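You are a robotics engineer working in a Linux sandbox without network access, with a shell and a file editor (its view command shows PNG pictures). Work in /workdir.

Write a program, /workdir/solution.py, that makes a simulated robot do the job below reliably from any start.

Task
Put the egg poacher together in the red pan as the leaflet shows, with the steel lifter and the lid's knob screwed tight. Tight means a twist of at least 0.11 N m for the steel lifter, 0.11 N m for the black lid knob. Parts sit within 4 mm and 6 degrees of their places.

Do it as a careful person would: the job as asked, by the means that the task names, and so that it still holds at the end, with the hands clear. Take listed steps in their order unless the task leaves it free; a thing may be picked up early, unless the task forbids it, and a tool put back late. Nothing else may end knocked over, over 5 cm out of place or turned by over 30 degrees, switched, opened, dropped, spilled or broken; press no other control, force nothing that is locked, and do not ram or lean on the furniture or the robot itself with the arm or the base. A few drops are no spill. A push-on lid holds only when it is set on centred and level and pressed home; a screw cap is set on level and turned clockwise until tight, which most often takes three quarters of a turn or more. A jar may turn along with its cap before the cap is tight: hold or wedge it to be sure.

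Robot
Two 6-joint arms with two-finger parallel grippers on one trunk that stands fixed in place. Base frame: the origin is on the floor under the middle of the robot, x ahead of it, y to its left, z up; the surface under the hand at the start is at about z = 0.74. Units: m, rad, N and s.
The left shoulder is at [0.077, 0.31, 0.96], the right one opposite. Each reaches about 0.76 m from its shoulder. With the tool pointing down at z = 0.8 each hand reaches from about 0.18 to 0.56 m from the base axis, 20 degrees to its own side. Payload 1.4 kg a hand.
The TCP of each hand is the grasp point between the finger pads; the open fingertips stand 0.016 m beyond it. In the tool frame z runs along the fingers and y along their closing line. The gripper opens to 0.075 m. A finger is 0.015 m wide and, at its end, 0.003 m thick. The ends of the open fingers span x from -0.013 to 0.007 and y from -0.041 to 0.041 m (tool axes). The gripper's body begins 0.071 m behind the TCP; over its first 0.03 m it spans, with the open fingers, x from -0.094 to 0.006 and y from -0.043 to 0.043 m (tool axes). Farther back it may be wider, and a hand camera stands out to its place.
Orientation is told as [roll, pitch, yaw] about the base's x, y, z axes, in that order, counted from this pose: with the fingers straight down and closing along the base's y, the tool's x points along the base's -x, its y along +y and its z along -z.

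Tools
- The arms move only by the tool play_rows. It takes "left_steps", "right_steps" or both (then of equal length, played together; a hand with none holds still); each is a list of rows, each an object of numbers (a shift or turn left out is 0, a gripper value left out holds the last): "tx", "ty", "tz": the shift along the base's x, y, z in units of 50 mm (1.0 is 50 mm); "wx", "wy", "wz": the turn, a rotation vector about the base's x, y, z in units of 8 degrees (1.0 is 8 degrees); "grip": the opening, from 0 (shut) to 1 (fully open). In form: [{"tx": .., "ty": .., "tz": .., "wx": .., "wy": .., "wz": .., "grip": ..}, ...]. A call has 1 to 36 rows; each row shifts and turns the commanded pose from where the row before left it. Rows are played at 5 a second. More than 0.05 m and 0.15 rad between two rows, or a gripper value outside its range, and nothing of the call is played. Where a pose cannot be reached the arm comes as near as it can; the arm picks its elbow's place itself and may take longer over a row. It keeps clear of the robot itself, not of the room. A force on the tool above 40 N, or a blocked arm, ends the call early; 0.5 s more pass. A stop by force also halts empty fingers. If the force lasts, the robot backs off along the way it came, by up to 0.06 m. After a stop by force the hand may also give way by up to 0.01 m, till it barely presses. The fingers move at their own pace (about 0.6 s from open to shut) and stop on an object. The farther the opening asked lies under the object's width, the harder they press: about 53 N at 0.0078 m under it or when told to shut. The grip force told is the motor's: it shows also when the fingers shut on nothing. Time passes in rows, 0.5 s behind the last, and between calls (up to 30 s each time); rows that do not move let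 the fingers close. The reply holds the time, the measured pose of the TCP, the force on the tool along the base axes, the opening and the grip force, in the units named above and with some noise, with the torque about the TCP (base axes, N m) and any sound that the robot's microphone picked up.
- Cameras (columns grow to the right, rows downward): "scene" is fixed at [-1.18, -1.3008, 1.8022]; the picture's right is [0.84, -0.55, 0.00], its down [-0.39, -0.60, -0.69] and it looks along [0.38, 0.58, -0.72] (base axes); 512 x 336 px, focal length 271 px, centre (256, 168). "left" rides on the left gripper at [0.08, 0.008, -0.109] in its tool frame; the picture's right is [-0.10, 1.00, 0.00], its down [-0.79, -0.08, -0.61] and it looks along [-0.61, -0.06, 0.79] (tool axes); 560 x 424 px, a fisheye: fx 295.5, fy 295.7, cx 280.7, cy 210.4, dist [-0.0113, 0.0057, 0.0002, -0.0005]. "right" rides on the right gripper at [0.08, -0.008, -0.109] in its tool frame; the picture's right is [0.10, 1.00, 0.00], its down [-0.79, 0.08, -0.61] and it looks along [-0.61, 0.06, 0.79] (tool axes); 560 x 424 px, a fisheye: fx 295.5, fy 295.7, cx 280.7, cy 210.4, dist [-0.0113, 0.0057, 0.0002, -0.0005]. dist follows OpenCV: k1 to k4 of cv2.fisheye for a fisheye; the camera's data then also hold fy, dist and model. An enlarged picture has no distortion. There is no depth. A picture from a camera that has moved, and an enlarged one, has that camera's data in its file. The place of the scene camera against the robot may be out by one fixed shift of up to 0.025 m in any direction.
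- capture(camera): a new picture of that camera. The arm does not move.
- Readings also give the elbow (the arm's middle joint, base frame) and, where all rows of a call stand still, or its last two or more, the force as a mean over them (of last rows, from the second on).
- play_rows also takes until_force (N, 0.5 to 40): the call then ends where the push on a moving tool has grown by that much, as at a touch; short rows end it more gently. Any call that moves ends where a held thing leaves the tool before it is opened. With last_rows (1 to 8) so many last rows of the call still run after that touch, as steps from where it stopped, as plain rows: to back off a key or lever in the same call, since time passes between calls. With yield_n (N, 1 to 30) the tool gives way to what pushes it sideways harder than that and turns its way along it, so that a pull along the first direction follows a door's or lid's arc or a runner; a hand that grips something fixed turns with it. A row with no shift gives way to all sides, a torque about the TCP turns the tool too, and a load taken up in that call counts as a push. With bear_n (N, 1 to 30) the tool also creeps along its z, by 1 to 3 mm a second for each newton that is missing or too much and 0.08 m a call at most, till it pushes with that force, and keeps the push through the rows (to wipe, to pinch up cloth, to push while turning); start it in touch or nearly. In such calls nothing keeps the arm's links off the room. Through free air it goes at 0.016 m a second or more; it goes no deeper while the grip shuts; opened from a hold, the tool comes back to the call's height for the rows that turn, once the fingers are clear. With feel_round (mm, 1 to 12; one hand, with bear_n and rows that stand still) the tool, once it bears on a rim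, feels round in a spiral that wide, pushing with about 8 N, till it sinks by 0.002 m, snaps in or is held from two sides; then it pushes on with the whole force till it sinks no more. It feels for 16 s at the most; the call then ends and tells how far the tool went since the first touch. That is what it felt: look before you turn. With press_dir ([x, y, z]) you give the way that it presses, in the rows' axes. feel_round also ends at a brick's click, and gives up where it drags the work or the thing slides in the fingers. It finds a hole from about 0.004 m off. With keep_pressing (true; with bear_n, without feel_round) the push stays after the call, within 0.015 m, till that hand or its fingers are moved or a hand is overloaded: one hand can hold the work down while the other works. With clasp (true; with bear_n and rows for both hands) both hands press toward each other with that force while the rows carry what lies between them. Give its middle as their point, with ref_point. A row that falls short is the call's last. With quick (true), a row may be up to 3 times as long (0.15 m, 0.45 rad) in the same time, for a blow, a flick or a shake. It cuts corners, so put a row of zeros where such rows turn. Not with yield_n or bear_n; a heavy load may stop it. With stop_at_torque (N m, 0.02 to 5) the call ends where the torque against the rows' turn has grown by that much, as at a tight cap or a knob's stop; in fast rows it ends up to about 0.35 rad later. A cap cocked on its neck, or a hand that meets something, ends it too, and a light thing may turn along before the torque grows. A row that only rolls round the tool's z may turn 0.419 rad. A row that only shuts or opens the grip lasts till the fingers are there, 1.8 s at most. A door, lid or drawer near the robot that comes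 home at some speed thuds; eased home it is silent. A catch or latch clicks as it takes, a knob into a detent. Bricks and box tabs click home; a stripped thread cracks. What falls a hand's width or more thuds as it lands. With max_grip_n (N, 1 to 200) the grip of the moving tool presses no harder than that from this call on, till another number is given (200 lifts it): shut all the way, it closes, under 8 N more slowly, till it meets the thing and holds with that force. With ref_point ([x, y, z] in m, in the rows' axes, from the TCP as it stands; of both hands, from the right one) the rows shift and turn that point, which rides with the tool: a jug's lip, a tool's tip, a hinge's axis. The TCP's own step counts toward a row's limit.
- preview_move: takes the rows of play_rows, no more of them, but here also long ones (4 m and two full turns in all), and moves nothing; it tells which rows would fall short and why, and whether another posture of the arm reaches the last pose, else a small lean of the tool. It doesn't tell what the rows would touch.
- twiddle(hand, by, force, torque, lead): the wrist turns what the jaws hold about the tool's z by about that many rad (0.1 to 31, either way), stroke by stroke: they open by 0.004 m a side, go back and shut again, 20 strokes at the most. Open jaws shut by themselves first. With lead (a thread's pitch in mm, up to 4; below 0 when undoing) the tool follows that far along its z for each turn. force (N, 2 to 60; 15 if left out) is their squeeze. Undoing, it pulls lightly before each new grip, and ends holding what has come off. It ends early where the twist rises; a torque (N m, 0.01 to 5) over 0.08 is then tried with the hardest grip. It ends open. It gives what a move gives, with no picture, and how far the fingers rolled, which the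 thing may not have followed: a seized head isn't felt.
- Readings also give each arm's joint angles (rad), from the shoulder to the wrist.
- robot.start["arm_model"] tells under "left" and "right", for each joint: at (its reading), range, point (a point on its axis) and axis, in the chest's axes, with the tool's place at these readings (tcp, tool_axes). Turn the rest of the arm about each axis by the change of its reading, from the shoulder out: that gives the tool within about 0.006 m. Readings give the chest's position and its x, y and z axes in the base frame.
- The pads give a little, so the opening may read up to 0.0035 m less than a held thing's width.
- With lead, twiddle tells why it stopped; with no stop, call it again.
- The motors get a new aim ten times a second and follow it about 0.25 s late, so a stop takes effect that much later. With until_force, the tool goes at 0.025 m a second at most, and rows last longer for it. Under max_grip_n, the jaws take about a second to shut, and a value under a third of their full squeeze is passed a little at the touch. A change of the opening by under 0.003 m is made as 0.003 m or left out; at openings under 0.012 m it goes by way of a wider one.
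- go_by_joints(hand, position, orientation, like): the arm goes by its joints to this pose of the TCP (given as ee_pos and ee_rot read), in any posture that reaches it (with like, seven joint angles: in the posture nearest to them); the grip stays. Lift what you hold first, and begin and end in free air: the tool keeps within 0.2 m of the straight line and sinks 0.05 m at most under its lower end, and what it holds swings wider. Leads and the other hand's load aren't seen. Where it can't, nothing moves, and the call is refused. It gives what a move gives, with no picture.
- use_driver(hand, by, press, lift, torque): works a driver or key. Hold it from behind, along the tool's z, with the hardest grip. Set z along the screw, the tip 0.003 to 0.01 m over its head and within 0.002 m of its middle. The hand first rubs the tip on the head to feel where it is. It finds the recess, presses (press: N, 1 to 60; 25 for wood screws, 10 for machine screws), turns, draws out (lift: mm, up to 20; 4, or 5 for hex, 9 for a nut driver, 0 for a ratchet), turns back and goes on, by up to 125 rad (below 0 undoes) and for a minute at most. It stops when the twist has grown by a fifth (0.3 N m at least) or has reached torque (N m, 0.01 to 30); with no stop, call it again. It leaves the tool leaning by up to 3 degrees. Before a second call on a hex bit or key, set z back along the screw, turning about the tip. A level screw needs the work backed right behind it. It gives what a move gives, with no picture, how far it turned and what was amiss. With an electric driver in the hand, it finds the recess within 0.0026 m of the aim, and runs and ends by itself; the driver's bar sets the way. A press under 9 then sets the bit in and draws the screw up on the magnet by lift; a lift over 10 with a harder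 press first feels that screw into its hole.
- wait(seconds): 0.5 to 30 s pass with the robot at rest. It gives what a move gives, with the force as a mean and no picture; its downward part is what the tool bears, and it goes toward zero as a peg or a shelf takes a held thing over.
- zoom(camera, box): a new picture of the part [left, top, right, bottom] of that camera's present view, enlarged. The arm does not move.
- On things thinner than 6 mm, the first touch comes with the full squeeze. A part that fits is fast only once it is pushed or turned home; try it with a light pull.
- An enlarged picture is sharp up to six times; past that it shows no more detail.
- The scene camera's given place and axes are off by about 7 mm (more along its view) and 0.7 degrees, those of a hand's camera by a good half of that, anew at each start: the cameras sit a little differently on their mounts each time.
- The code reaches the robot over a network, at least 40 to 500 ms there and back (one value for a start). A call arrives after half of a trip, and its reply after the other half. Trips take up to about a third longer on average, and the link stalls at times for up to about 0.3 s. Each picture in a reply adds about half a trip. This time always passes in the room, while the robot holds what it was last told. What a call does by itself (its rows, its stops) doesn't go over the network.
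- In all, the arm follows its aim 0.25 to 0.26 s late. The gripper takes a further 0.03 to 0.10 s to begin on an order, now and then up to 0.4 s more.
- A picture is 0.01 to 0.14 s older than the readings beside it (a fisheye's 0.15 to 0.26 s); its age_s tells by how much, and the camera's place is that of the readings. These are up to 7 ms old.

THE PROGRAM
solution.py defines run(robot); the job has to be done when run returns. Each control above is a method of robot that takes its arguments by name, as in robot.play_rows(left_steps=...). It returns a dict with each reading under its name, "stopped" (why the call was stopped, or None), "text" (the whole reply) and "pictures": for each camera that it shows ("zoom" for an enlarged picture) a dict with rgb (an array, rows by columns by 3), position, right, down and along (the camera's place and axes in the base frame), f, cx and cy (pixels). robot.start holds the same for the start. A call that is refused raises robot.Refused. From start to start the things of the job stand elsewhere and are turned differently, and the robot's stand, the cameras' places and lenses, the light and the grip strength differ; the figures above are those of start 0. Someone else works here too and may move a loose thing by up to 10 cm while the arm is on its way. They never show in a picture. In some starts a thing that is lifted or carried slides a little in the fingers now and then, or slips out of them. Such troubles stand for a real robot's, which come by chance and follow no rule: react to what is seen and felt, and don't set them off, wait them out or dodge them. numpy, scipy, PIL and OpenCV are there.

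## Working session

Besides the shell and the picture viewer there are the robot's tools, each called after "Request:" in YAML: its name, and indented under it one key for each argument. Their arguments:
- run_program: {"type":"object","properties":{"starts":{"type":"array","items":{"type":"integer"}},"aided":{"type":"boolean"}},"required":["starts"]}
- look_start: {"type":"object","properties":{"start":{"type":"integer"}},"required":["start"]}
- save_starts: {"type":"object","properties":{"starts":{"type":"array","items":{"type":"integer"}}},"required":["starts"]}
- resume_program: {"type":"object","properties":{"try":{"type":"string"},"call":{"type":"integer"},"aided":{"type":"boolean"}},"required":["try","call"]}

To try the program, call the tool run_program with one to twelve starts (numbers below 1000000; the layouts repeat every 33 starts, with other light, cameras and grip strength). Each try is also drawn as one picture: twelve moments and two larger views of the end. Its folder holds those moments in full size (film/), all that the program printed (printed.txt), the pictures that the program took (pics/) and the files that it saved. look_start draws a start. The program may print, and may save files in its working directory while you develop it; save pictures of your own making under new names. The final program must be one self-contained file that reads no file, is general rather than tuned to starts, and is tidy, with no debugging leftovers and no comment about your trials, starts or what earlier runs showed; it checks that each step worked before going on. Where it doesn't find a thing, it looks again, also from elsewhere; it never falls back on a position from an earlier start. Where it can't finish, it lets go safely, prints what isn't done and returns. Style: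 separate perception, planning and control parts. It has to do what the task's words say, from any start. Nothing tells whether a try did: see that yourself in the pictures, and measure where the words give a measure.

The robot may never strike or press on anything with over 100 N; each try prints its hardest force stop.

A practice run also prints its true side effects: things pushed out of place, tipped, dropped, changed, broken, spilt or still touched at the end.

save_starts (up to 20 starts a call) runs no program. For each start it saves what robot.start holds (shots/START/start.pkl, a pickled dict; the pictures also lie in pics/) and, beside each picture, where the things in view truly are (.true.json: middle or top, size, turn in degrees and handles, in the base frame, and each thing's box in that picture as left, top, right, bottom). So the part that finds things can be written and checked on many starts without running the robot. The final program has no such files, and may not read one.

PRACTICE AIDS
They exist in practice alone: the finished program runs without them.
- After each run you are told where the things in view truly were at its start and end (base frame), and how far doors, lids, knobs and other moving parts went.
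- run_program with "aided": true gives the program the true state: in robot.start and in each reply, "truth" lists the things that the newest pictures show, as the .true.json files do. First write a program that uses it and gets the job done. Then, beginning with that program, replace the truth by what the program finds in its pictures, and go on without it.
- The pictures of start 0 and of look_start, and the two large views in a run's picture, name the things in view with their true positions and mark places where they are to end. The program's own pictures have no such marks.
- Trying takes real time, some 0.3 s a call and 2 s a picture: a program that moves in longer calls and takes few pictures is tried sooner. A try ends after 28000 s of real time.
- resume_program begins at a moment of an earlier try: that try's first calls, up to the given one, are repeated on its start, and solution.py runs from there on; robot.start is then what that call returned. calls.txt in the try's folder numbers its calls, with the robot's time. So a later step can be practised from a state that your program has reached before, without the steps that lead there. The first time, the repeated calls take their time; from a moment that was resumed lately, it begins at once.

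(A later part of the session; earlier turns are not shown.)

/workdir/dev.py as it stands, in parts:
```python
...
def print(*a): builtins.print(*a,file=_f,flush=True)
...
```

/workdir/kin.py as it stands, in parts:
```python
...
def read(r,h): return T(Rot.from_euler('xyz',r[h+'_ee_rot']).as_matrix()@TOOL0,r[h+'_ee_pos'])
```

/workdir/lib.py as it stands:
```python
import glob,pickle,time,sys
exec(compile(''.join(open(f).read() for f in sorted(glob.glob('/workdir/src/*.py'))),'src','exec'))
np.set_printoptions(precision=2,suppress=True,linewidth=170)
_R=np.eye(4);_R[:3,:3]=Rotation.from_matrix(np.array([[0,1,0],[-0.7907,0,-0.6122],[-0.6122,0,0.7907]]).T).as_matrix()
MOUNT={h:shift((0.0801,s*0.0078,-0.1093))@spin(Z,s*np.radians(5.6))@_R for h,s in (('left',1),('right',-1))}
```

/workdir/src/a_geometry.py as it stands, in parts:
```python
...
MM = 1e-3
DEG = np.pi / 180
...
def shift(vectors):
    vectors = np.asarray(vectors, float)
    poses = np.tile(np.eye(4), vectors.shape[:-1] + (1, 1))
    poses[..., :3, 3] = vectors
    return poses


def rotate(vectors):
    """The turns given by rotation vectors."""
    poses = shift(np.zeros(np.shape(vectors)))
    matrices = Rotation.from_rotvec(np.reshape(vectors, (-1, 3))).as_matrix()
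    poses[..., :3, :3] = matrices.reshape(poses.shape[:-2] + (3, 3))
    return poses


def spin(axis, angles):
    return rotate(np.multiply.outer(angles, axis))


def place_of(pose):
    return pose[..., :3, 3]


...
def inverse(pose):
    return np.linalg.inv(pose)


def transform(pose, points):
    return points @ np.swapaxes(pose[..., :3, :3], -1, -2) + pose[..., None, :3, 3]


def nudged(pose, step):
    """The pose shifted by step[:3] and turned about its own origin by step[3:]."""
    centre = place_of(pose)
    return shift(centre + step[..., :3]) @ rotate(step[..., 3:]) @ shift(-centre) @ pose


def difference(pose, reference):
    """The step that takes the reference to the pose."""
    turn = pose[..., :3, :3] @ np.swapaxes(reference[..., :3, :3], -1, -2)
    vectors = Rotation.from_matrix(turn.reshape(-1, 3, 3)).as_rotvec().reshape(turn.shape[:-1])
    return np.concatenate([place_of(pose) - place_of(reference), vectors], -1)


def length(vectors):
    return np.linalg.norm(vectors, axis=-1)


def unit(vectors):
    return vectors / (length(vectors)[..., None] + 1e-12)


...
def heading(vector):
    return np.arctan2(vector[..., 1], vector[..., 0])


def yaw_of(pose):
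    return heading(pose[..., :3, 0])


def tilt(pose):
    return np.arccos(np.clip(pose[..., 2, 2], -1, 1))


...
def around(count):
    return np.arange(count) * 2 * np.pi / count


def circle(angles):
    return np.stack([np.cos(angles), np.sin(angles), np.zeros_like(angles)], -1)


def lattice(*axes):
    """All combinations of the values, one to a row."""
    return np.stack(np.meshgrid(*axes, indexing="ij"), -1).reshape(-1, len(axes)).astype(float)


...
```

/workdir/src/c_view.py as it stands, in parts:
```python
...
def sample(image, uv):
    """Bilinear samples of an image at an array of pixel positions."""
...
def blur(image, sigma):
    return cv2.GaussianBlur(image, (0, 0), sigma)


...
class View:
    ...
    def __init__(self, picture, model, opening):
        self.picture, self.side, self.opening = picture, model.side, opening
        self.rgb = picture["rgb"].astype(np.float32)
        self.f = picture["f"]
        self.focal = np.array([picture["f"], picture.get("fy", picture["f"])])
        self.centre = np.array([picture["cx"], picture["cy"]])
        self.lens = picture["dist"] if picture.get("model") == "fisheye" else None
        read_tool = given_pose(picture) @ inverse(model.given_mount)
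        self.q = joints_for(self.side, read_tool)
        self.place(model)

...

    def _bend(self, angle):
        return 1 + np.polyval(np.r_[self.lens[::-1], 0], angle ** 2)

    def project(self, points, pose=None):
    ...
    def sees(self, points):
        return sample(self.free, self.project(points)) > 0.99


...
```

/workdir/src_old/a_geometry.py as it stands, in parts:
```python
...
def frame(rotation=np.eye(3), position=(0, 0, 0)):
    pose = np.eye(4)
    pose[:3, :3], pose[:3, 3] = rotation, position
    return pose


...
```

View /workdir/v/a.png

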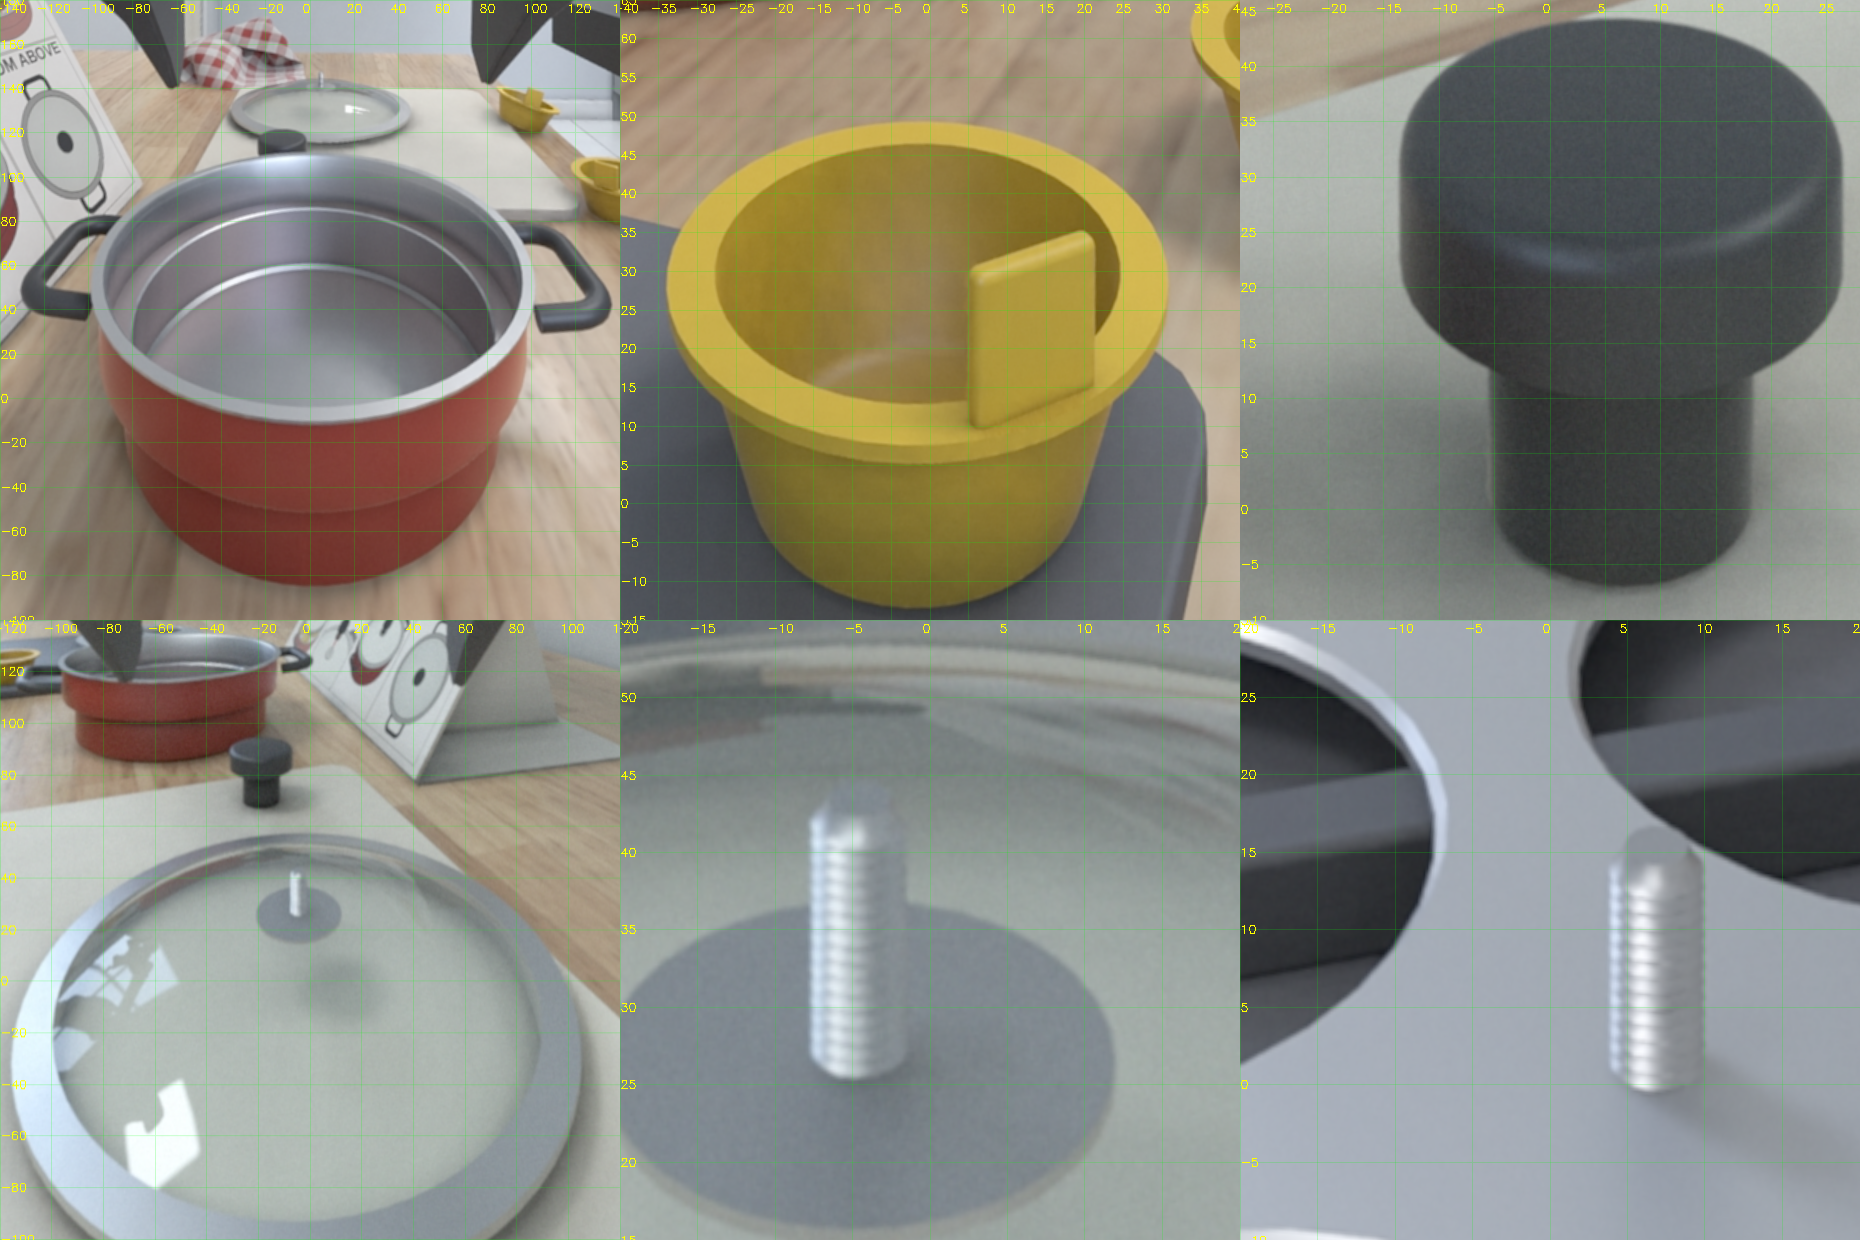

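```bash
cd /workdir; cat > src/b_parts.py <<'EOF'
# ---- The hand ------------------------------------------------------------------------

# A finger's sections along the tool's z, in mm: z, its two edges in x, and its thickness.
FINGER = np.array([(16, 7.7, -7.3, 1.8), (-9, 7.7, -24, 6), (-40, 7.7, -46, 18),
                   (-55, 7.7, -92, 25), (-71, 7.7, -94, 25)])


def hand_hulls(opening):
    """Convex bodies that cover what the hand's own camera sees of it, in the tool frame."""
    hulls = [lattice((-94, -40, 9), (-45, 0, 45), (-64, -100)) * MM,
             lattice((-72, -40, -12), (-32, 0, 32), (-90, -170)) * MM]
    for sign, k in itertools.product((1, -1), range(len(FINGER) - 1)):
        corners = [lattice((near, far), (0, thick), (z,)) for z, near, far, thick in FINGER[k:k + 2]]
        hulls.append((np.vstack(corners) * MM + [0, opening / 2, 0]) * [1, sign, 1])
    return hulls


# ---- Shapes, all given in mm ---------------------------------------------------------

SHARP, ROUND, UNSEEN = 2, 1, 0  # how a corner of a profile shows in a picture


def spaced(a, b, spacing):
    """Evenly spaced points between a and b."""
    count = max(1, round(length(b - a) / spacing))
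    return a + (np.arange(count)[:, None] + 0.5) / count * (b - a)


class Lathe:
    """A solid of revolution about z; its profile of (r, z, kind) runs counterclockwise."""

    def __init__(self, profile, spacing, pose=np.eye(4)):
        self.pose, self.spacing = pose, spacing * MM
        self.corners, self.kinds = np.array(profile)[:, :2] * MM, np.array(profile)[:, 2]
        self.normals = unit(np.diff(self.corners, axis=0))[:, ::-1] * [1, -1]
        self.levels = (self.normals * self.corners[1:]).sum(1)
        rings = [(k, a) for k, (r, _) in enumerate(self.corners) if self.kinds[k] != UNSEEN
                 for a in around(int(max(12, 2 * np.pi * r / self.spacing)))]
        self.ring, self.ring_angle = np.array([k for k, _ in rings], int), np.array([a for _, a in rings])

    def edges(self, eye):
        """The creases and the silhouette for an eye: points and the directions of the edges there."""
        outward = circle(self.ring_angle)
        points = [outward * self.corners[self.ring, :1] + Z * self.corners[self.ring, 1:]]
        facing = np.c_[outward @ eye, np.full(len(outward), eye[2])] @ self.normals.T > self.levels
        before, after = (facing[np.arange(len(facing)), np.clip(self.ring - k, 0, len(self.levels) - 1)] for k in (1, 0))
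        shown = (before != after) | (self.kinds[self.ring] == SHARP) & before
        points, tangents = [points[0][shown]], [np.cross(Z, outward[shown])]
        for k, (normal, level) in enumerate(zip(self.normals, self.levels)):
            reach = normal[0] * length(eye[:2])
            if reach > abs(level - normal[1] * eye[2]) and length(self.corners[k + 1] - self.corners[k]) > 2 * MM:
                for side in circle(heading(eye) + np.array([-1, 1]) * np.arccos((level - normal[1] * eye[2]) / reach)):
                    a, b = self.corners[k:k + 2] @ np.array([side, Z])
                    points.append(spaced(a, b, self.spacing))
                    tangents.append(np.tile(unit(b - a), (len(points[-1]), 1)))
        return np.vstack(points), np.vstack(tangents)

    def hides(self, points, eye):
        """Whether the solid stands between each point and the eye."""
        ray, (across, up) = unit(eye - points), self.normals.T
        rest, slope = self.levels - up * points[:, 2:], up * ray[:, 2:]
        a = across ** 2 * (ray[:, :2] ** 2).sum(1, keepdims=True) - slope ** 2 + 1e-12
        b = across ** 2 * (ray[:, :2] * points[:, :2]).sum(1, keepdims=True) + rest * slope
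        c = across ** 2 * (points[:, :2] ** 2).sum(1, keepdims=True) - rest ** 2
        distance = (np.multiply.outer([-1, 1], np.sqrt(np.maximum(b * b - a * c, 0))) - b) / a
        hit = points[:, None] + distance[..., None] * ray[:, None]
        hit = np.stack([length(hit[..., :2]), hit[..., 2]], -1)
        on_face = length(hit - self.corners[1:]) + length(hit - self.corners[:-1]) \
            < length(np.diff(self.corners, axis=0)) + 1e-6
        return (on_face & (distance > 1.5 * MM)).any((0, 2))

    def surface(self, spacing):
        profile = np.vstack([np.r_[[a], spaced(a, b, spacing)] for a, b in zip(self.corners, self.corners[1:])])
        return np.vstack([r * circle(around(int(2 * np.pi * r / spacing) + 3)) + z * Z for r, z in profile])


class Block:
    """A box between two corners; its edges are left out so far from their ends."""

    def __init__(self, low, high, spacing, rounding=0.0, pose=np.eye(4)):
        self.low, self.high, self.pose = np.array(low) * MM, np.array(high) * MM, pose
        corners = lattice(*zip(self.low, self.high))
        lines = [(a, b, unit(b - a) * rounding * MM) for a, b in itertools.combinations(corners, 2)
                 if (a != b).sum() == 1 and length(b - a) > 2 * rounding * MM]
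        points = [spaced(a + inset, b - inset, spacing * MM) for a, b, inset in lines]
        self.points = np.vstack(points)
        self.tangents = np.repeat([unit(b - a) for a, b, _ in lines], [len(p) for p in points], axis=0)

    def edges(self, eye):
        return self.points, self.tangents

    def hides(self, points, eye):
        ray = unit(eye - points) + 1e-9
        bounds = np.array([self.low - points, self.high - points]) / ray
        return bounds.max(0).min(1) > np.maximum(bounds.min(0).max(1), 0) + 0.5 * MM

    def surface(self, spacing):
        axes = [np.linspace(a, b, int((b - a) / spacing) + 2) for a, b in zip(self.low, self.high)]
        return np.vstack([lattice(*[axis[[0, -1]] if i == k else axis for i, axis in enumerate(axes)])
                          for k in range(3)])


def rod(a, b, radius, spacing):
    a, b = np.array(a) * MM, np.array(b) * MM
    pose = shift(a) @ spin(Z, heading(b - a)) @ spin(Y, np.pi / 2)
    return Lathe([(0, 0, UNSEEN), (radius, 0, UNSEEN), (radius, length(b - a) / MM, UNSEEN)], spacing, pose)


class Shape:
    """A thing's shape as a set of solids. Its origin is the middle of its underside."""

    def __init__(self, name, solids):
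        self.name, self.solids = name, solids
        self.cloud = self.surface(2 * MM)
        self.middle = np.array([0, 0, self.cloud[:, 2].max() / 2])
        self.radius = length(self.cloud - self.middle).max()

    def surface(self, spacing):
        return np.vstack([transform(solid.pose, solid.surface(spacing)) for solid in self.solids])

    def hides(self, pose, points, eye):
        hidden = np.zeros(len(points), bool)
        for solid in self.solids:
            local = transform(inverse(pose @ solid.pose), np.r_[points, [eye]])
            hidden |= solid.hides(local[:-1], local[-1])
        return hidden

    def outline(self, pose, eye):
        """The edges that an eye sees of the thing at a pose: points and directions."""
        points, tangents = [], []
        for solid in self.solids:
            whole = pose @ solid.pose
            own_points, own_tangents = solid.edges(transform(inverse(whole), eye[None])[0])
            points.append(transform(whole, own_points))
            tangents.append(own_tangents @ whole[:3, :3].T)
        points, tangents = np.vstack(points), np.vstack(tangents)
        shown = ~self.hides(pose, points, eye)
        return points[shown], tangents[shown]


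EOF
cat > src/b_shapes.py <<'EOF'
def stud(foot, top):
    return Lathe([(3, foot, ROUND), (3, top - 1, ROUND), (2.2, top, ROUND), (0, top, UNSEEN)], 2.5)


def pan_handle(end):
    corners = [(98, 28), (125, 24), (125, -24), (98, -28)]
    bars = [((100, 27.5), (116, 26)), ((125, 16), (125, -16)), ((100, -27.5), (116, -26))]
    return [rod((end * a[0], a[1], 56), (end * b[0], b[1], 56), 5, 4) for a, b in bars]


HOLES = circle(around(4) + np.pi / 4) * 52 * MM
PAN = Shape("pan", [Lathe([(0, 0, UNSEEN), (83, 0, ROUND), (85, 2, ROUND), (88, 32, UNSEEN), (94, 35, ROUND), (96, 67, ROUND),
                           (95.5, 68, SHARP), (91, 68, SHARP), (89.5, 38, SHARP), (84, 38, SHARP), (82, 4, UNSEEN), (0, 4, UNSEEN)], 10),
                    *pan_handle(1), *pan_handle(-1)])
PLATE = Shape("cup plate", [Lathe([(82, 0, UNSEEN), (88.5, 0, ROUND), (88.5, 2, SHARP), (82, 2, UNSEEN)], 8), stud(2, 16),
                            *(Lathe([(34, 2, UNSEEN), (28, 2, SHARP), (28, 0, ROUND), (34, 0, UNSEEN)], 6, shift(hole)) for hole in HOLES)])
LIFTER = Shape("steel lifter", [Lathe([(0, 4, UNSEEN), (3.3, 1, UNSEEN), (4, 0, UNSEEN), (8.6, 0, SHARP), (9.2, 0.6, ROUND), (9.2, 15, SHARP), (12, 19, SHARP), (12, 32.5, ROUND),
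                                       (11.6, 33.6, ROUND), (10.5, 34, ROUND), (0, 34, UNSEEN)], 2)])
CUP = Shape("cup", [Lathe([(0, 0, UNSEEN), (20, 0, ROUND), (22, 2, ROUND), (27.5, 27, UNSEEN), (32.5, 27, ROUND), (32.5, 30, SHARP), (26, 30, SHARP),
                           (20, 2, UNSEEN), (0, 2, UNSEEN)], 4),
                    Block((27.5, -9, 30), (30.5, 9, 47), 2, 1.6)])
LID = Shape("glass lid", [Lathe([(84, 0, UNSEEN), (88, 0, ROUND), (88, 6, UNSEEN), (97, 6, ROUND), (97, 9, SHARP), (84, 11, SHARP), (84, 8, UNSEEN)], 8),
                          Lathe([(0, 27, UNSEEN), (16, 27, UNSEEN), (16, 29, SHARP), (0, 29, UNSEEN)], 3), stud(29, 45)])
KNOB = Shape("lid knob", [Lathe([(0, 0, UNSEEN), (11, 0, ROUND), (11.6, 0.6, ROUND), (11.6, 20, UNSEEN), (19, 20, ROUND), (20, 21, ROUND), (20, 31, ROUND),
                                 (19.2, 33.2, ROUND), (17, 34, ROUND), (0, 34, UNSEEN)], 2.5)])
BOARD = Shape("board", [Block((-150, -150, 0), (150, 150, 10), 12, 20)])


EOF
cat > src/d_fit.py <<'EOF'


# ---- Fitting a shape's outline to the edges in pictures ------------------------------

def edges_near(view, points, tangents, reach):
    """Searches a picture across an outline, up to the reach to either side.

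    Returns the directions of search, and for each point the offsets and the worth (0 to 1)
    of its best edges.
    """
    across = unit(np.cross(tangents, points - view.eye))
    pixel = np.median(length(points - view.eye)) / view.f
    step = max(reach / 16, 0.7 * pixel)
    count = int(max(4, reach / step)) + 2
    offsets = np.arange(-count, count + 1) * step
    uv = view.project(points)
    normal = (view.project(points + step * across) - uv) / step
    along = unit(normal)[:, ::-1] * [-1, 1] * (2 * step / pixel)
    strips = uv[:, None] + offsets[:, None] * normal[:, None] + np.multiply.outer([-1, 0, 1], along)[:, :, None]
    colour = sample(view.blurred(0.8 * step / pixel), strips)
    mean = colour.mean(0)
    strength = length(mean[:, 2:] - mean[:, :-2]) - 0.4 * length(colour[2] - colour[0])[:, 1:-1]
    before, here, after = strength[:, :-2], strength[:, 1:-1], strength[:, 2:]
    contrast = np.maximum(here, 0) / (length(mean[:, 2:-2]) + 60)
    worth = contrast ** 2 / (contrast ** 2 + 0.025 ** 2) * (here > before) * (here >= after)
    places = offsets[2:-2] + 0.5 * step * (after - before) / np.maximum(2 * here - before - after, 1e-6)
    best = np.argsort(-worth, axis=1)[:, :4]
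    return across, np.take_along_axis(places, best, 1), np.take_along_axis(worth, best, 1), step


class Evidence:
    """The edges near a shape's outline in some pictures, as a function of a small step of its pose."""

    def __init__(self, shape, pose, views, reach, others=()):
        self.centre, found = transform(pose, shape.middle[None])[0], []
        for view in views:
            points, tangents = shape.outline(pose, view.eye)
            seen = view.sees(points)
            for other in others:
                seen &= ~other.shape.hides(other.pose, points, view.eye)
            if seen.sum() >= 8:
                across, places, worth, step = edges_near(view, points[seen], tangents[seen], reach)
                slopes = np.c_[across, np.cross(points[seen] - self.centre, across)]
                slack = np.hypot(1.3 * step, (0.15 if len(views) == 1 else 0.6) * MM)
                found.append((slopes / slack, places / slack, worth))
        found = found or [(np.zeros((1, 6)), np.zeros((1, 4)), np.zeros((1, 4)))]
        self.slopes, self.places, self.worth = (np.vstack(column) for column in zip(*found))

    def matches(self, steps, stride=1):
        misses = self.places[::stride].astype(np.float32) - (steps @ self.slopes[::stride].T).astype(np.float32)[..., None]
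        return self.worth[::stride].astype(np.float32) * np.exp(-0.5 * misses ** 2)

    def score(self, steps, stride=1):
        return self.matches(steps, stride).max(-1).mean(-1)

    def search(self, spread):
        """The best step among random ones, drawn ever closer round the best."""
        random, centre, width = np.random.default_rng(0), np.zeros(6), spread
        for _ in range(4):
            steps = np.r_[[centre], centre + width * random.normal(size=(400, 6))]
            merit = self.score(steps, 1 + len(self.slopes) // 200) - 0.004 * ((steps / spread) ** 2).sum(1)
            centre, width = steps[merit.argmax()], 0.55 * width
        return centre

    def refine(self, step, offset, spread):
        """Weighted least squares from a step, held by a prior from which the pose is already offset."""
        rows = np.arange(len(self.slopes))
        for _ in range(6):
            matches = self.matches(step)
            best = matches.argmax(1)
            weighted = self.slopes.T * matches[rows, best] * 40 / len(rows)
            step = np.linalg.solve(weighted @ self.slopes + np.diag(spread ** -2.0),
                                   weighted @ self.places[rows, best] - offset / spread ** 2)
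        return step


def fit(shape, pose, views, spread, others=(), reaches=(12 * MM, 4 * MM, 1.5 * MM)):
    """The pose near a given one that best lays the shape's outline on the pictures' edges.

    The spread tells how far off the given pose may be. Returns the pose and the share of the
    outline that was found.
    """
    total = np.zeros(6)
    for reach in reaches:
        evidence = Evidence(shape, pose, views, reach, others)
        limit = np.repeat([0.4 * reach, 0.4 * reach / shape.radius], 3)
        step = evidence.refine(evidence.search(np.minimum(spread, limit)), total, spread)
        pose = shift(evidence.centre + step[:3]) @ rotate(step[3:]) @ shift(-evidence.centre) @ pose
        total += step
    return pose, evidence.score(step) * min(1, len(evidence.slopes) / 30)
EOF
python3 - <<'EOF'
s=open('/workdir/src/c_view.py').read()
s=s.replace('''    def _bend(self, angle):''','''    def blurred(self, sigma):
        sigma = 1.4 ** round(np.log(max(sigma, 0.7)) / np.log(1.4))
        if sigma not in self._blurred:
            self._blurred[sigma] = blur(self.rgb, sigma)
        return self._blurred[sigma]

    def _bend(self, angle):''').replace('''        self.f = picture["f"]
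''','''        self.f, self._blurred = picture["f"], {}
''')
open('/workdir/src/c_view.py','w').write(s)
EOF
cat >> lib.py <<'EOF'
U6=np.repeat([MM,DEG],3)
def draw(view,items,size=None,crop=None):
    im=np.uint8(np.clip(255*(view.rgb/255)**0.75,0,255))[...,::-1].copy()
    k=2 if crop is None else 4
    im=cv2.resize(im,None,fx=k,fy=k,interpolation=cv2.INTER_CUBIC)
    for shape,pose in items:
        p,t=shape.outline(pose,view.eye); ok=view.sees(p)
        for (u,v),o in zip(view.project(p),ok): cv2.circle(im,(int(((u+.5)*k-.5)*8),int(((v+.5)*k-.5)*8)),20,(255,0,255) if o else (255,128,0),-1,cv2.LINE_AA,3)
    if crop is not None:
        u,v=view.project(np.array(crop[0]))*k; r=crop[1]/length(np.array(crop[0])-view.eye)*view.f*k
        im=cv2.warpAffine(im,np.array([[1,0,r-u],[0,1,r-v]]),(int(2*r),int(2*r)))
    im=im[::-1,::-1]
    if size:
        s=size/max(im.shape[:2]); im=cv2.resize(im,None,fx=s,fy=s,interpolation=cv2.INTER_AREA)
        im=cv2.copyMakeBorder(im,0,size-im.shape[0],0,size-im.shape[1],0)
    return np.ascontiguousarray(im)
def sheet(ims,cols,name='v/a.png'):
    ims=list(ims)
    while len(ims)%cols: ims.append(ims[0]*0)
    cv2.imwrite(name,np.vstack([np.hstack(ims[i:i+cols]) for i in range(0,len(ims),cols)]))
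def label(im,t): cv2.putText(im,t,(3,16),0,.55,(0,255,255),1,cv2.LINE_AA); return im
EOF
cat > t8.py <<'EOF'
from t7 import *
P={'pan':(PAN,shift((0.484,0.09,0.74))),'plate':(PLATE,shift((0.485,0.445,0.759))@spin(Z,2*DEG)),'lifter':(LIFTER,shift((0.433,0.306,0.762))@spin(Z,102*DEG)@spin(Y,89*DEG)@shift((0,0,-0.017))),
 'cup':(CUP,shift((0.33,0.277,0.75))@spin(Z,(139+90)*DEG)),'lid':(LID,shift((0.485,-0.251,0.75))),'knob':(KNOB,shift((0.514,-0.095,0.75)))}
if __name__=='__main__':
  ims=[];R={}
  for name,(shape,pose) in P.items():
    idx=[i for i,e in enumerate(L) if e['tag']==name]; V=[view(i) for i in idx]
    t=time.time()
    best=max((fit(shape,shift(place_of(pose))@spin(Z,a)@shift(-place_of(pose))@pose if name=='cup' else pose,V,np.array([5,5,2,1,1,5])*U6) for a in (around(24) if name=='cup' else [0])),key=lambda r:r[1])
    print(name,'multi',place_of(best[0]).round(4).tolist(),yaw_of(best[0])/DEG,tilt(best[0])/DEG,best[1],time.time()-t)
    R[name]=[]
    for i,v in zip(idx,V):
        p,s=fit(shape,best[0],[v],np.array([2,2,2,1,1,2])*U6,reaches=(4*MM,1.5*MM)); print('   ',i,difference(p,best[0])/U6,round(s,2)); R[name].append((i,p))
        if i in (22,26,43,45,54,58,64,70,85,88,96,100): ims.append(label(draw(v,[(shape,p)],470),str(i)))
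  sheet(ims,4); pickle.dump(R,open('R.pkl','wb'))
EOF
python3 t8.py
```

```text
pan multi [0.4821, 0.0832, 0.7402] 0.4203340160931125 0.5303105942373254 0.5338401 0.22455906867980957
    22 [ 0.22 -0.48  0.46 -0.17  0.08 -0.29] 0.53
    24 [-1.08  0.67 -1.79 -0.22 -0.5  -0.62] 0.55
    26 [-0.7   1.9   0.45 -0.49  0.18 -0.13] 0.58
    28 [-0.66 -0.29  0.39 -0.29 -0.22  0.38] 0.58
plate multi [0.4903, 0.4403, 0.7601] 1.794810726931466 0.5091107128089453 0.5743698 0.5228025913238525
    30 [ 0.83 -0.37  0.02  0.1   0.18 -0.37] 0.62
    33 [ 1.23  0.3   0.77 -0.26  0.15  0.6 ] 0.62
    36 [-0.61 -1.41 -2.6  -0.22  0.54 -0.25] 0.59
    39 [-0.08  0.02 -0.78 -0.18  0.17 -0.25] 0.64
    42 [ 0.44 -0.17  0.39  0.19  0.3  -1.27] 0.61
    45 [-0.56  0.29 -0.11 -0.09  0.3   0.07] 0.65
lifter multi [0.4387, 0.2862, 0.7626] 102.17655555430366 89.40766839723916 0.4754926 0.5634205341339111
    48 [ 0.56 -2.28 -0.9  -0.83 -0.17 -1.52] 0.51
    50 [ 1.32 -1.52 -0.01 -1.27 -0.26 -0.82] 0.71
    52 [-0.64 -1.27 -2.15 -1.43 -0.31 -0.89] 0.64
    54 [ 0.98  0.21 -2.87 -0.96 -0.2  -0.67] 0.6
    56 [-1.01 -0.77 -2.01 -0.65 -0.12 -1.46] 0.53
    58 [ 0.57  0.01 -0.03 -1.47 -0.3  -1.13] 0.71
    60 [-0.25  0.48 -1.06 -1.3  -0.26 -1.15] 0.55
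cup multi [0.3322, 0.2739, 0.7496] 137.69118712700873 0.3635008880703992 0.5641258 5.435868740081787
    62 [ 0.39 -0.54 -0.24  0.1  -0.01  0.64] 0.64
    64 [ 0.76  0.34  0.2  -0.28  0.07  1.73] 0.58
    66 [-2.12 -0.24 -1.94  0.19  0.5  -2.16] 0.56
    68 [-2.08 -0.51 -1.52 -0.15  0.3  -1.72] 0.56
    70 [ 0.23 -0.21 -1.23 -0.28 -0.08 -1.63] 0.55
    72 [-0.38  0.33  0.39  0.55  0.12  0.04] 0.54
    74 [-1.03  0.53 -0.78  0.02  0.22 -0.58] 0.63
lid multi [0.4783, -0.2561, 0.7522] -0.0043632449884417335 0.24389654282935191 0.54825085 0.19368338584899902
    76 [ 0.7   1.2   1.86  0.11 -0.27 -0.  ] 0.6
    79 [ 1.88 -0.25  0.09 -0.22  0.11 -0.  ] 0.56
    82 [-1.54 -0.91 -2.72 -0.22  0.8   0.  ] 0.56
    85 [-2.08 -0.85  0.99 -0.35  0.51 -0.01] 0.65
    88 [0.16 0.35 0.05 0.21 0.1  0.  ] 0.68
    91 [-0.23 -0.67  1.84 -0.47 -0.06 -0.01] 0.62
knob multi [0.5093, -0.1, 0.7517] -0.0015970451658040559 0.3291654204109572 0.6295854 0.34787845611572266
    94 [ 2.56 -1.8  -1.71  0.45  0.38 -0.01] 0.92
    96 [ 1.13 -0.39 -0.24 -0.05 -0.01  0.  ] 0.62
    98 [ 0.07 -1.46 -0.86 -0.02 -1.02 -0.  ] 0.48
    100 [-0.01 -0.13 -1.52 -0.73  1.82 -0.06] 0.91
    102 [-0.33  0.76 -0.4  -1.22  0.21 -0.01] 0.64
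    104 [-0.3   0.87 -1.65 -0.33 -0.2   0.  ] 0.94
```

View /workdir/v/a.png

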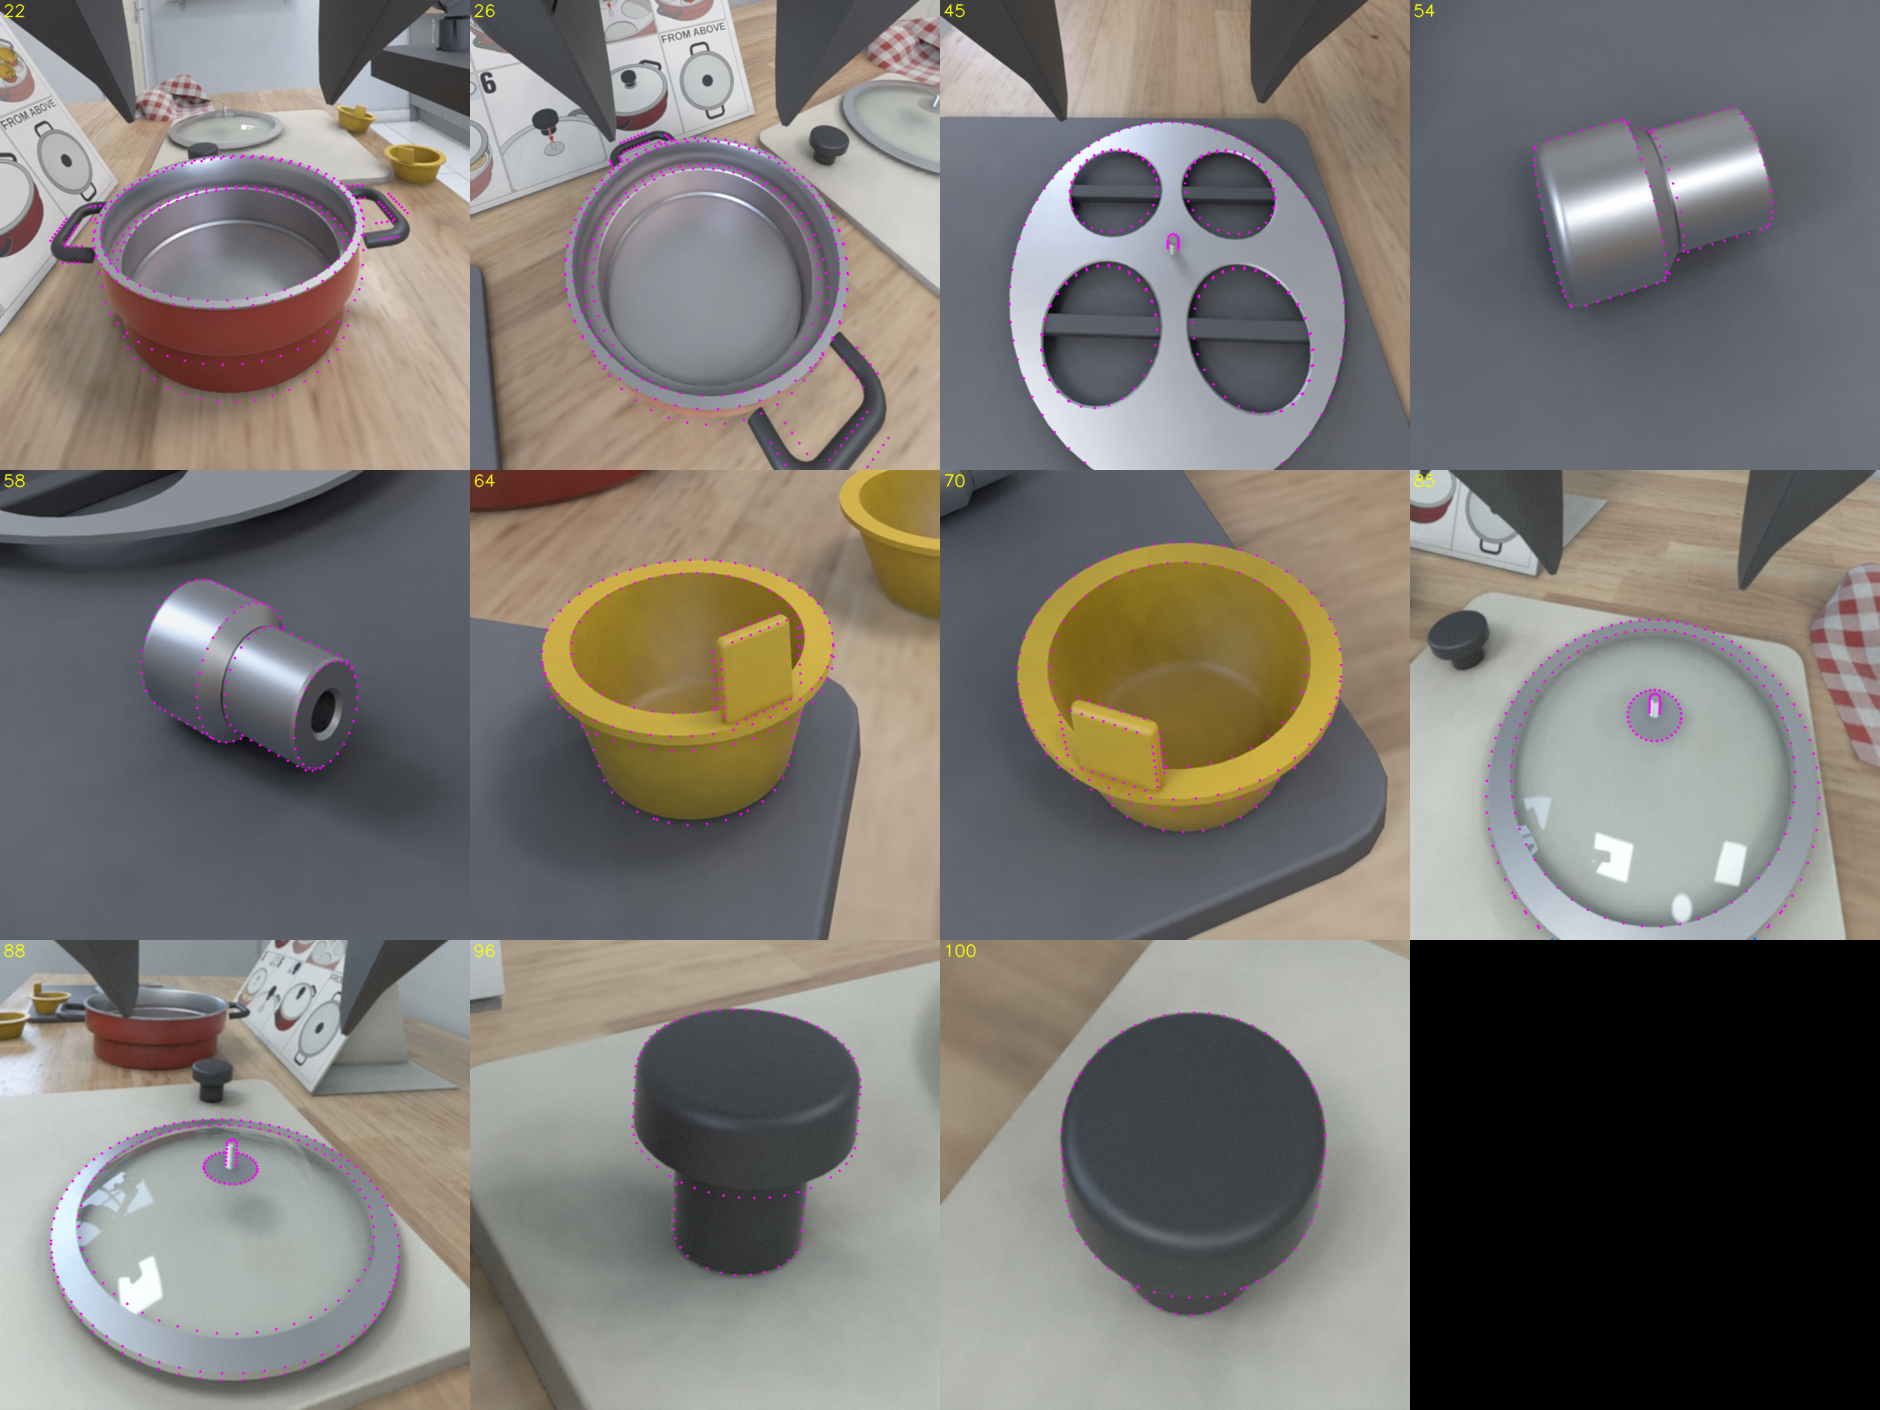

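```bash
cd /workdir; cat > t9.py <<'EOF'
from t8 import *
R=pickle.load(open('R.pkl','rb'))
S,O,N=SHARP,ROUND,UNSEEN
def pan(p):
    r0,r1,z1,r2,z2,r3,H,r4,r5,z5,r6,r7,z7,hx,hy,hz,hr,hy2=p
    return Shape('pan',[Lathe([(0,0,N),(r0-2,0,O),(r0,2,O),(r1,z1,N),(r2,z2,O),(r3,H-1,S),(r3-.5,H,N),(r4,H,S),(r5,z5,N),(r6,z5,S),(r7,z7,S),(0,z7,N)],8)]+
      [rod((e*a[0],a[1],hz),(e*b[0],b[1],hz),hr,3) for e in(1,-1) for a,b in [((100,hy),(114,hy2)),((hx,15),(hx,-15)),((100,-hy),(114,-hy2))]])
def plate(p):
    Ro,t,Rh,rh,top=p
    return Shape('plate',[Lathe([(82,0,N),(Ro,0,O),(Ro,t,S),(82,t,N)],6),stud(t,top)]+[Lathe([(34,t,N),(rh,t,S),(rh,0,O),(34,0,N)],4,shift(h)) for h in circle(around(4)+np.pi/4)*Rh*MM])
def lifter(p):
    rn,z1,z2,rh,Ht,f=p
    return Shape('lifter',[Lathe([(0,0,N),(rn-.6,0,S),(rn,.6,O),(rn,z1,S),(rh,z2,S),(rh,Ht-f,O),(rh-.3*f,Ht-.3*f,O),(rh-f,Ht,O),(0,Ht,N)],1.5)])
def cup(p):
    r0,r1,z1,Ro,H,ri,t0,t1,w,Ht=p
    return Shape('cup',[Lathe([(0,0,N),(r0-2,0,O),(r0,2,O),(r1,z1,N),(Ro,z1,O),(Ro,H,S),(ri,H,S),(19,2,N),(0,2,N)],3),Block((t0,-w,H),(t1,w,Ht),1.2,1.6)])
def lid(p):
    Ro,z0,z1,ri,zi,rw,zw,top=p
    return Shape('lid',[Lathe([(84,0,N),(88,0,O),(88,z0,N),(Ro,z0,O),(Ro,z1,S),(ri,zi,S),(ri,zi-3,N)],6),Lathe([(0,zw-2,N),(rw,zw-2,N),(rw,zw,S),(0,zw,N)],2),stud(zw,top)])
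def knob(p):
    rn,z1,rh,Ht,f=p
    return Shape('knob',[Lathe([(0,0,N),(rn-.6,0,O),(rn,.6,O),(rn,z1,N),(rh-.5,z1,O),(rh,z1+.5,O),(rh,Ht-f,O),(rh-.3*f,Ht-.3*f,O),(rh-f,Ht,O),(0,Ht,N)],2)])
B={'pan':(pan,[79,84,36,92,39,95.5,68,90,88.5,38,83,79,4,125,27.5,59,5,26]),'plate':(plate,[88.5,2,51.5,28.7,16]),'lifter':(lifter,[9.2,15.5,18.5,12,34,1.5]),
   'cup':(cup,[21.3,27,28,32.5,30,26,27.5,30.5,8,46]),'lid':(lid,[97,5,8,84,13,16,29,45]),'knob':(knob,[11.3,22,20,34,3])}
Shape.surface=lambda s,sp:np.array([[0,0,0],[.03,0,.03]])
def param_slopes(build,p,pose,eye,pts,tan,across):
    from scipy.spatial import cKDTree
    J=np.zeros((len(pts),len(p)))
    for k in range(len(p)):
        q=np.array(p,float);q[k]+=0.02
        P2,T2=build(q).outline(pose,eye); d,i=cKDTree(np.c_[P2,T2*1e-3]).query(np.c_[pts,tan*1e-3])
        J[:,k]=np.where(d<0.06*MM,((P2[i]-pts)*across).sum(1)/0.02,0)
    return J
ims=[]
for name in sys.argv[1:] or B:
    build,p=B[name];p=np.array(p,float);p0=p.copy()
    idx=[i for i,_ in R[name]]; extra=[i+1 for i in idx] if name in('plate','lid') else []
    V=[view(i) for i in idx+extra]; own=list(range(len(idx)))*2
    base=nudged(R[name][0][1],np.mean([difference(q,R[name][0][1]) for _,q in R[name]],0))
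    st=np.array([difference(q,base) for _,q in R[name]]); n=len(idx)
    big=name in('pan','lid','plate')
    for reach in np.array([8,8,6,5,4,3,3,2,2,2] if big else [3,3,2,2,1.5,1.5,1,1])*MM:
        size=len(p)+6*n+6; A=np.zeros((size,size));b=np.zeros(size);sh=build(p);sc=[]
        for j,v in zip(own,V):
            pose=nudged(base,st[j]);pts,tan=sh.outline(pose,v.eye);ok=v.sees(pts);pts,tan=pts[ok],tan[ok]
            ac,pl,w,step=edges_near(v,pts,tan,reach); sg=max(reach/4,1.3*step)
            m=w*np.exp(-.5*(pl/sg)**2);k=m.argmax(1);r=pl[np.arange(len(k)),k];w=m.max(1)/sg**2;sc.append(m.max(1).mean())
            J=np.zeros((len(pts),size));J[:,:len(p)]=param_slopes(build,p,pose,v.eye,pts,tan,ac);J[:,len(p)+6*j:][:,:6]=np.c_[ac,np.cross(pts-place_of(pose),ac)]
            A+=J.T*w@J;b+=J.T*w@r
        A[:len(p),:len(p)]+=np.eye(len(p))/2**2
        for j in range(n):
            J=np.zeros((6,size));J[:,len(p)+6*j:][:,:6]=np.eye(6);J[:,-6:]=-np.eye(6);w=1/(np.array([.7,.7,.7,.15,.15,.15])*U6)**2
            A+=J.T*w@J;b+=J.T*w@(-st[j])
        A[-6:,-6:]+=np.eye(6)*10
        x=np.linalg.solve(A,b);p+=x[:len(p)];st+=x[len(p):-6].reshape(-1,6)-x[-6:];base=nudged(base,x[-6:])
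    print(name,p,'\n  sd',np.sqrt(np.diag(np.linalg.inv(A)))[:len(p)],'\n  base',place_of(base).round(4).tolist(),tilt(base)/DEG,'std',(st/U6).std(0),np.array(sc))
    for j,(i,v) in enumerate(zip(idx,V)):
        if i in (22,26,42,45,54,58,64,70,85,88,96,100): ims.append(label(draw(v,[(build(p),nudged(base,st[j]))],620 if len(sys.argv)>1 else 470),str(i)))
sheet(ims,4 if len(ims)>6 else 2)
EOF
time python3 t9.py
```

```text
pan [ 82.69  83.19  36.02  92.28  35.59  95.91  66.41  91.42  88.5   38.65  80.22  81.5    0.6  125.21  30.12  56.     3.01  28.43] 
  sd [0.25 2.   2.   0.22 0.43 0.17 0.35 0.16 2.   0.36 0.16 0.2  0.36 0.23 0.27 0.35 0.05 0.26] 
  base [0.4821, 0.0837, 0.7412] 0.3954172607960879 std [0.81 1.34 0.87 0.17 0.1  0.1 ] [0.74 0.72 0.75 0.72]
plate [89.12  0.25 50.16 28.94 15.01] 
  sd [0.18 0.04 0.1  0.06 0.13] 
  base [0.4907, 0.4401, 0.7603] 0.23229305426581737 std [0.76 0.53 1.02 0.22 0.16 0.06] [0.89 0.85 0.82 0.88 0.83 0.88 0.92 0.92 0.9  0.92 0.93 0.94]
lifter [ 9.02 15.54 18.99 12.01 34.06  2.01] 
  sd [0.03 0.06 0.06 0.03 0.11 0.17] 
  base [0.4385, 0.2854, 0.7623] 91.27237645007287 std [0.8  0.77 0.86 0.04 0.01 0.03] [0.73 0.75 0.8  0.77 0.7  0.82 0.68]
cup [22.21 29.41 26.97 32.67 29.   26.55 27.77 30.58  7.71 45.54] 
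  sd [0.1  0.15 0.14 0.08 0.13 0.07 0.09 0.09 0.04 0.17] 
  base [0.3317, 0.2737, 0.7494] 0.1606905366214806 std [1.12 0.56 0.67 0.09 0.18 0.06] [0.85 0.88 0.85 0.86 0.84 0.79 0.88]
lid [96.98  6.53  9.41 85.33 10.96 16.15 28.91 43.22] 
  sd [0.16 0.9  0.9  0.15 0.9  0.04 0.9  0.9 ] 
  base [0.4785, -0.2563, 0.7508] 0.08339743672215322 std [1.09 0.54 0.95 0.15 0.19 0.  ] [0.72 0.69 0.68 0.75 0.77 0.78 0.69 0.66 0.66 0.64 0.75 0.68]
knob [11.82 21.67 19.87 34.15  2.58] 
  sd [0.05 0.1  0.04 0.18 0.29] 
  base [0.5097, -0.1005, 0.7509] 0.2313589157548869 std [0.97 0.63 0.85 0.04 0.05 0.  ] [0.94 0.91 0.91 0.92 0.86 0.95]
real	0m25.523s
user	0m20.990s
sys	0m0.468s
```

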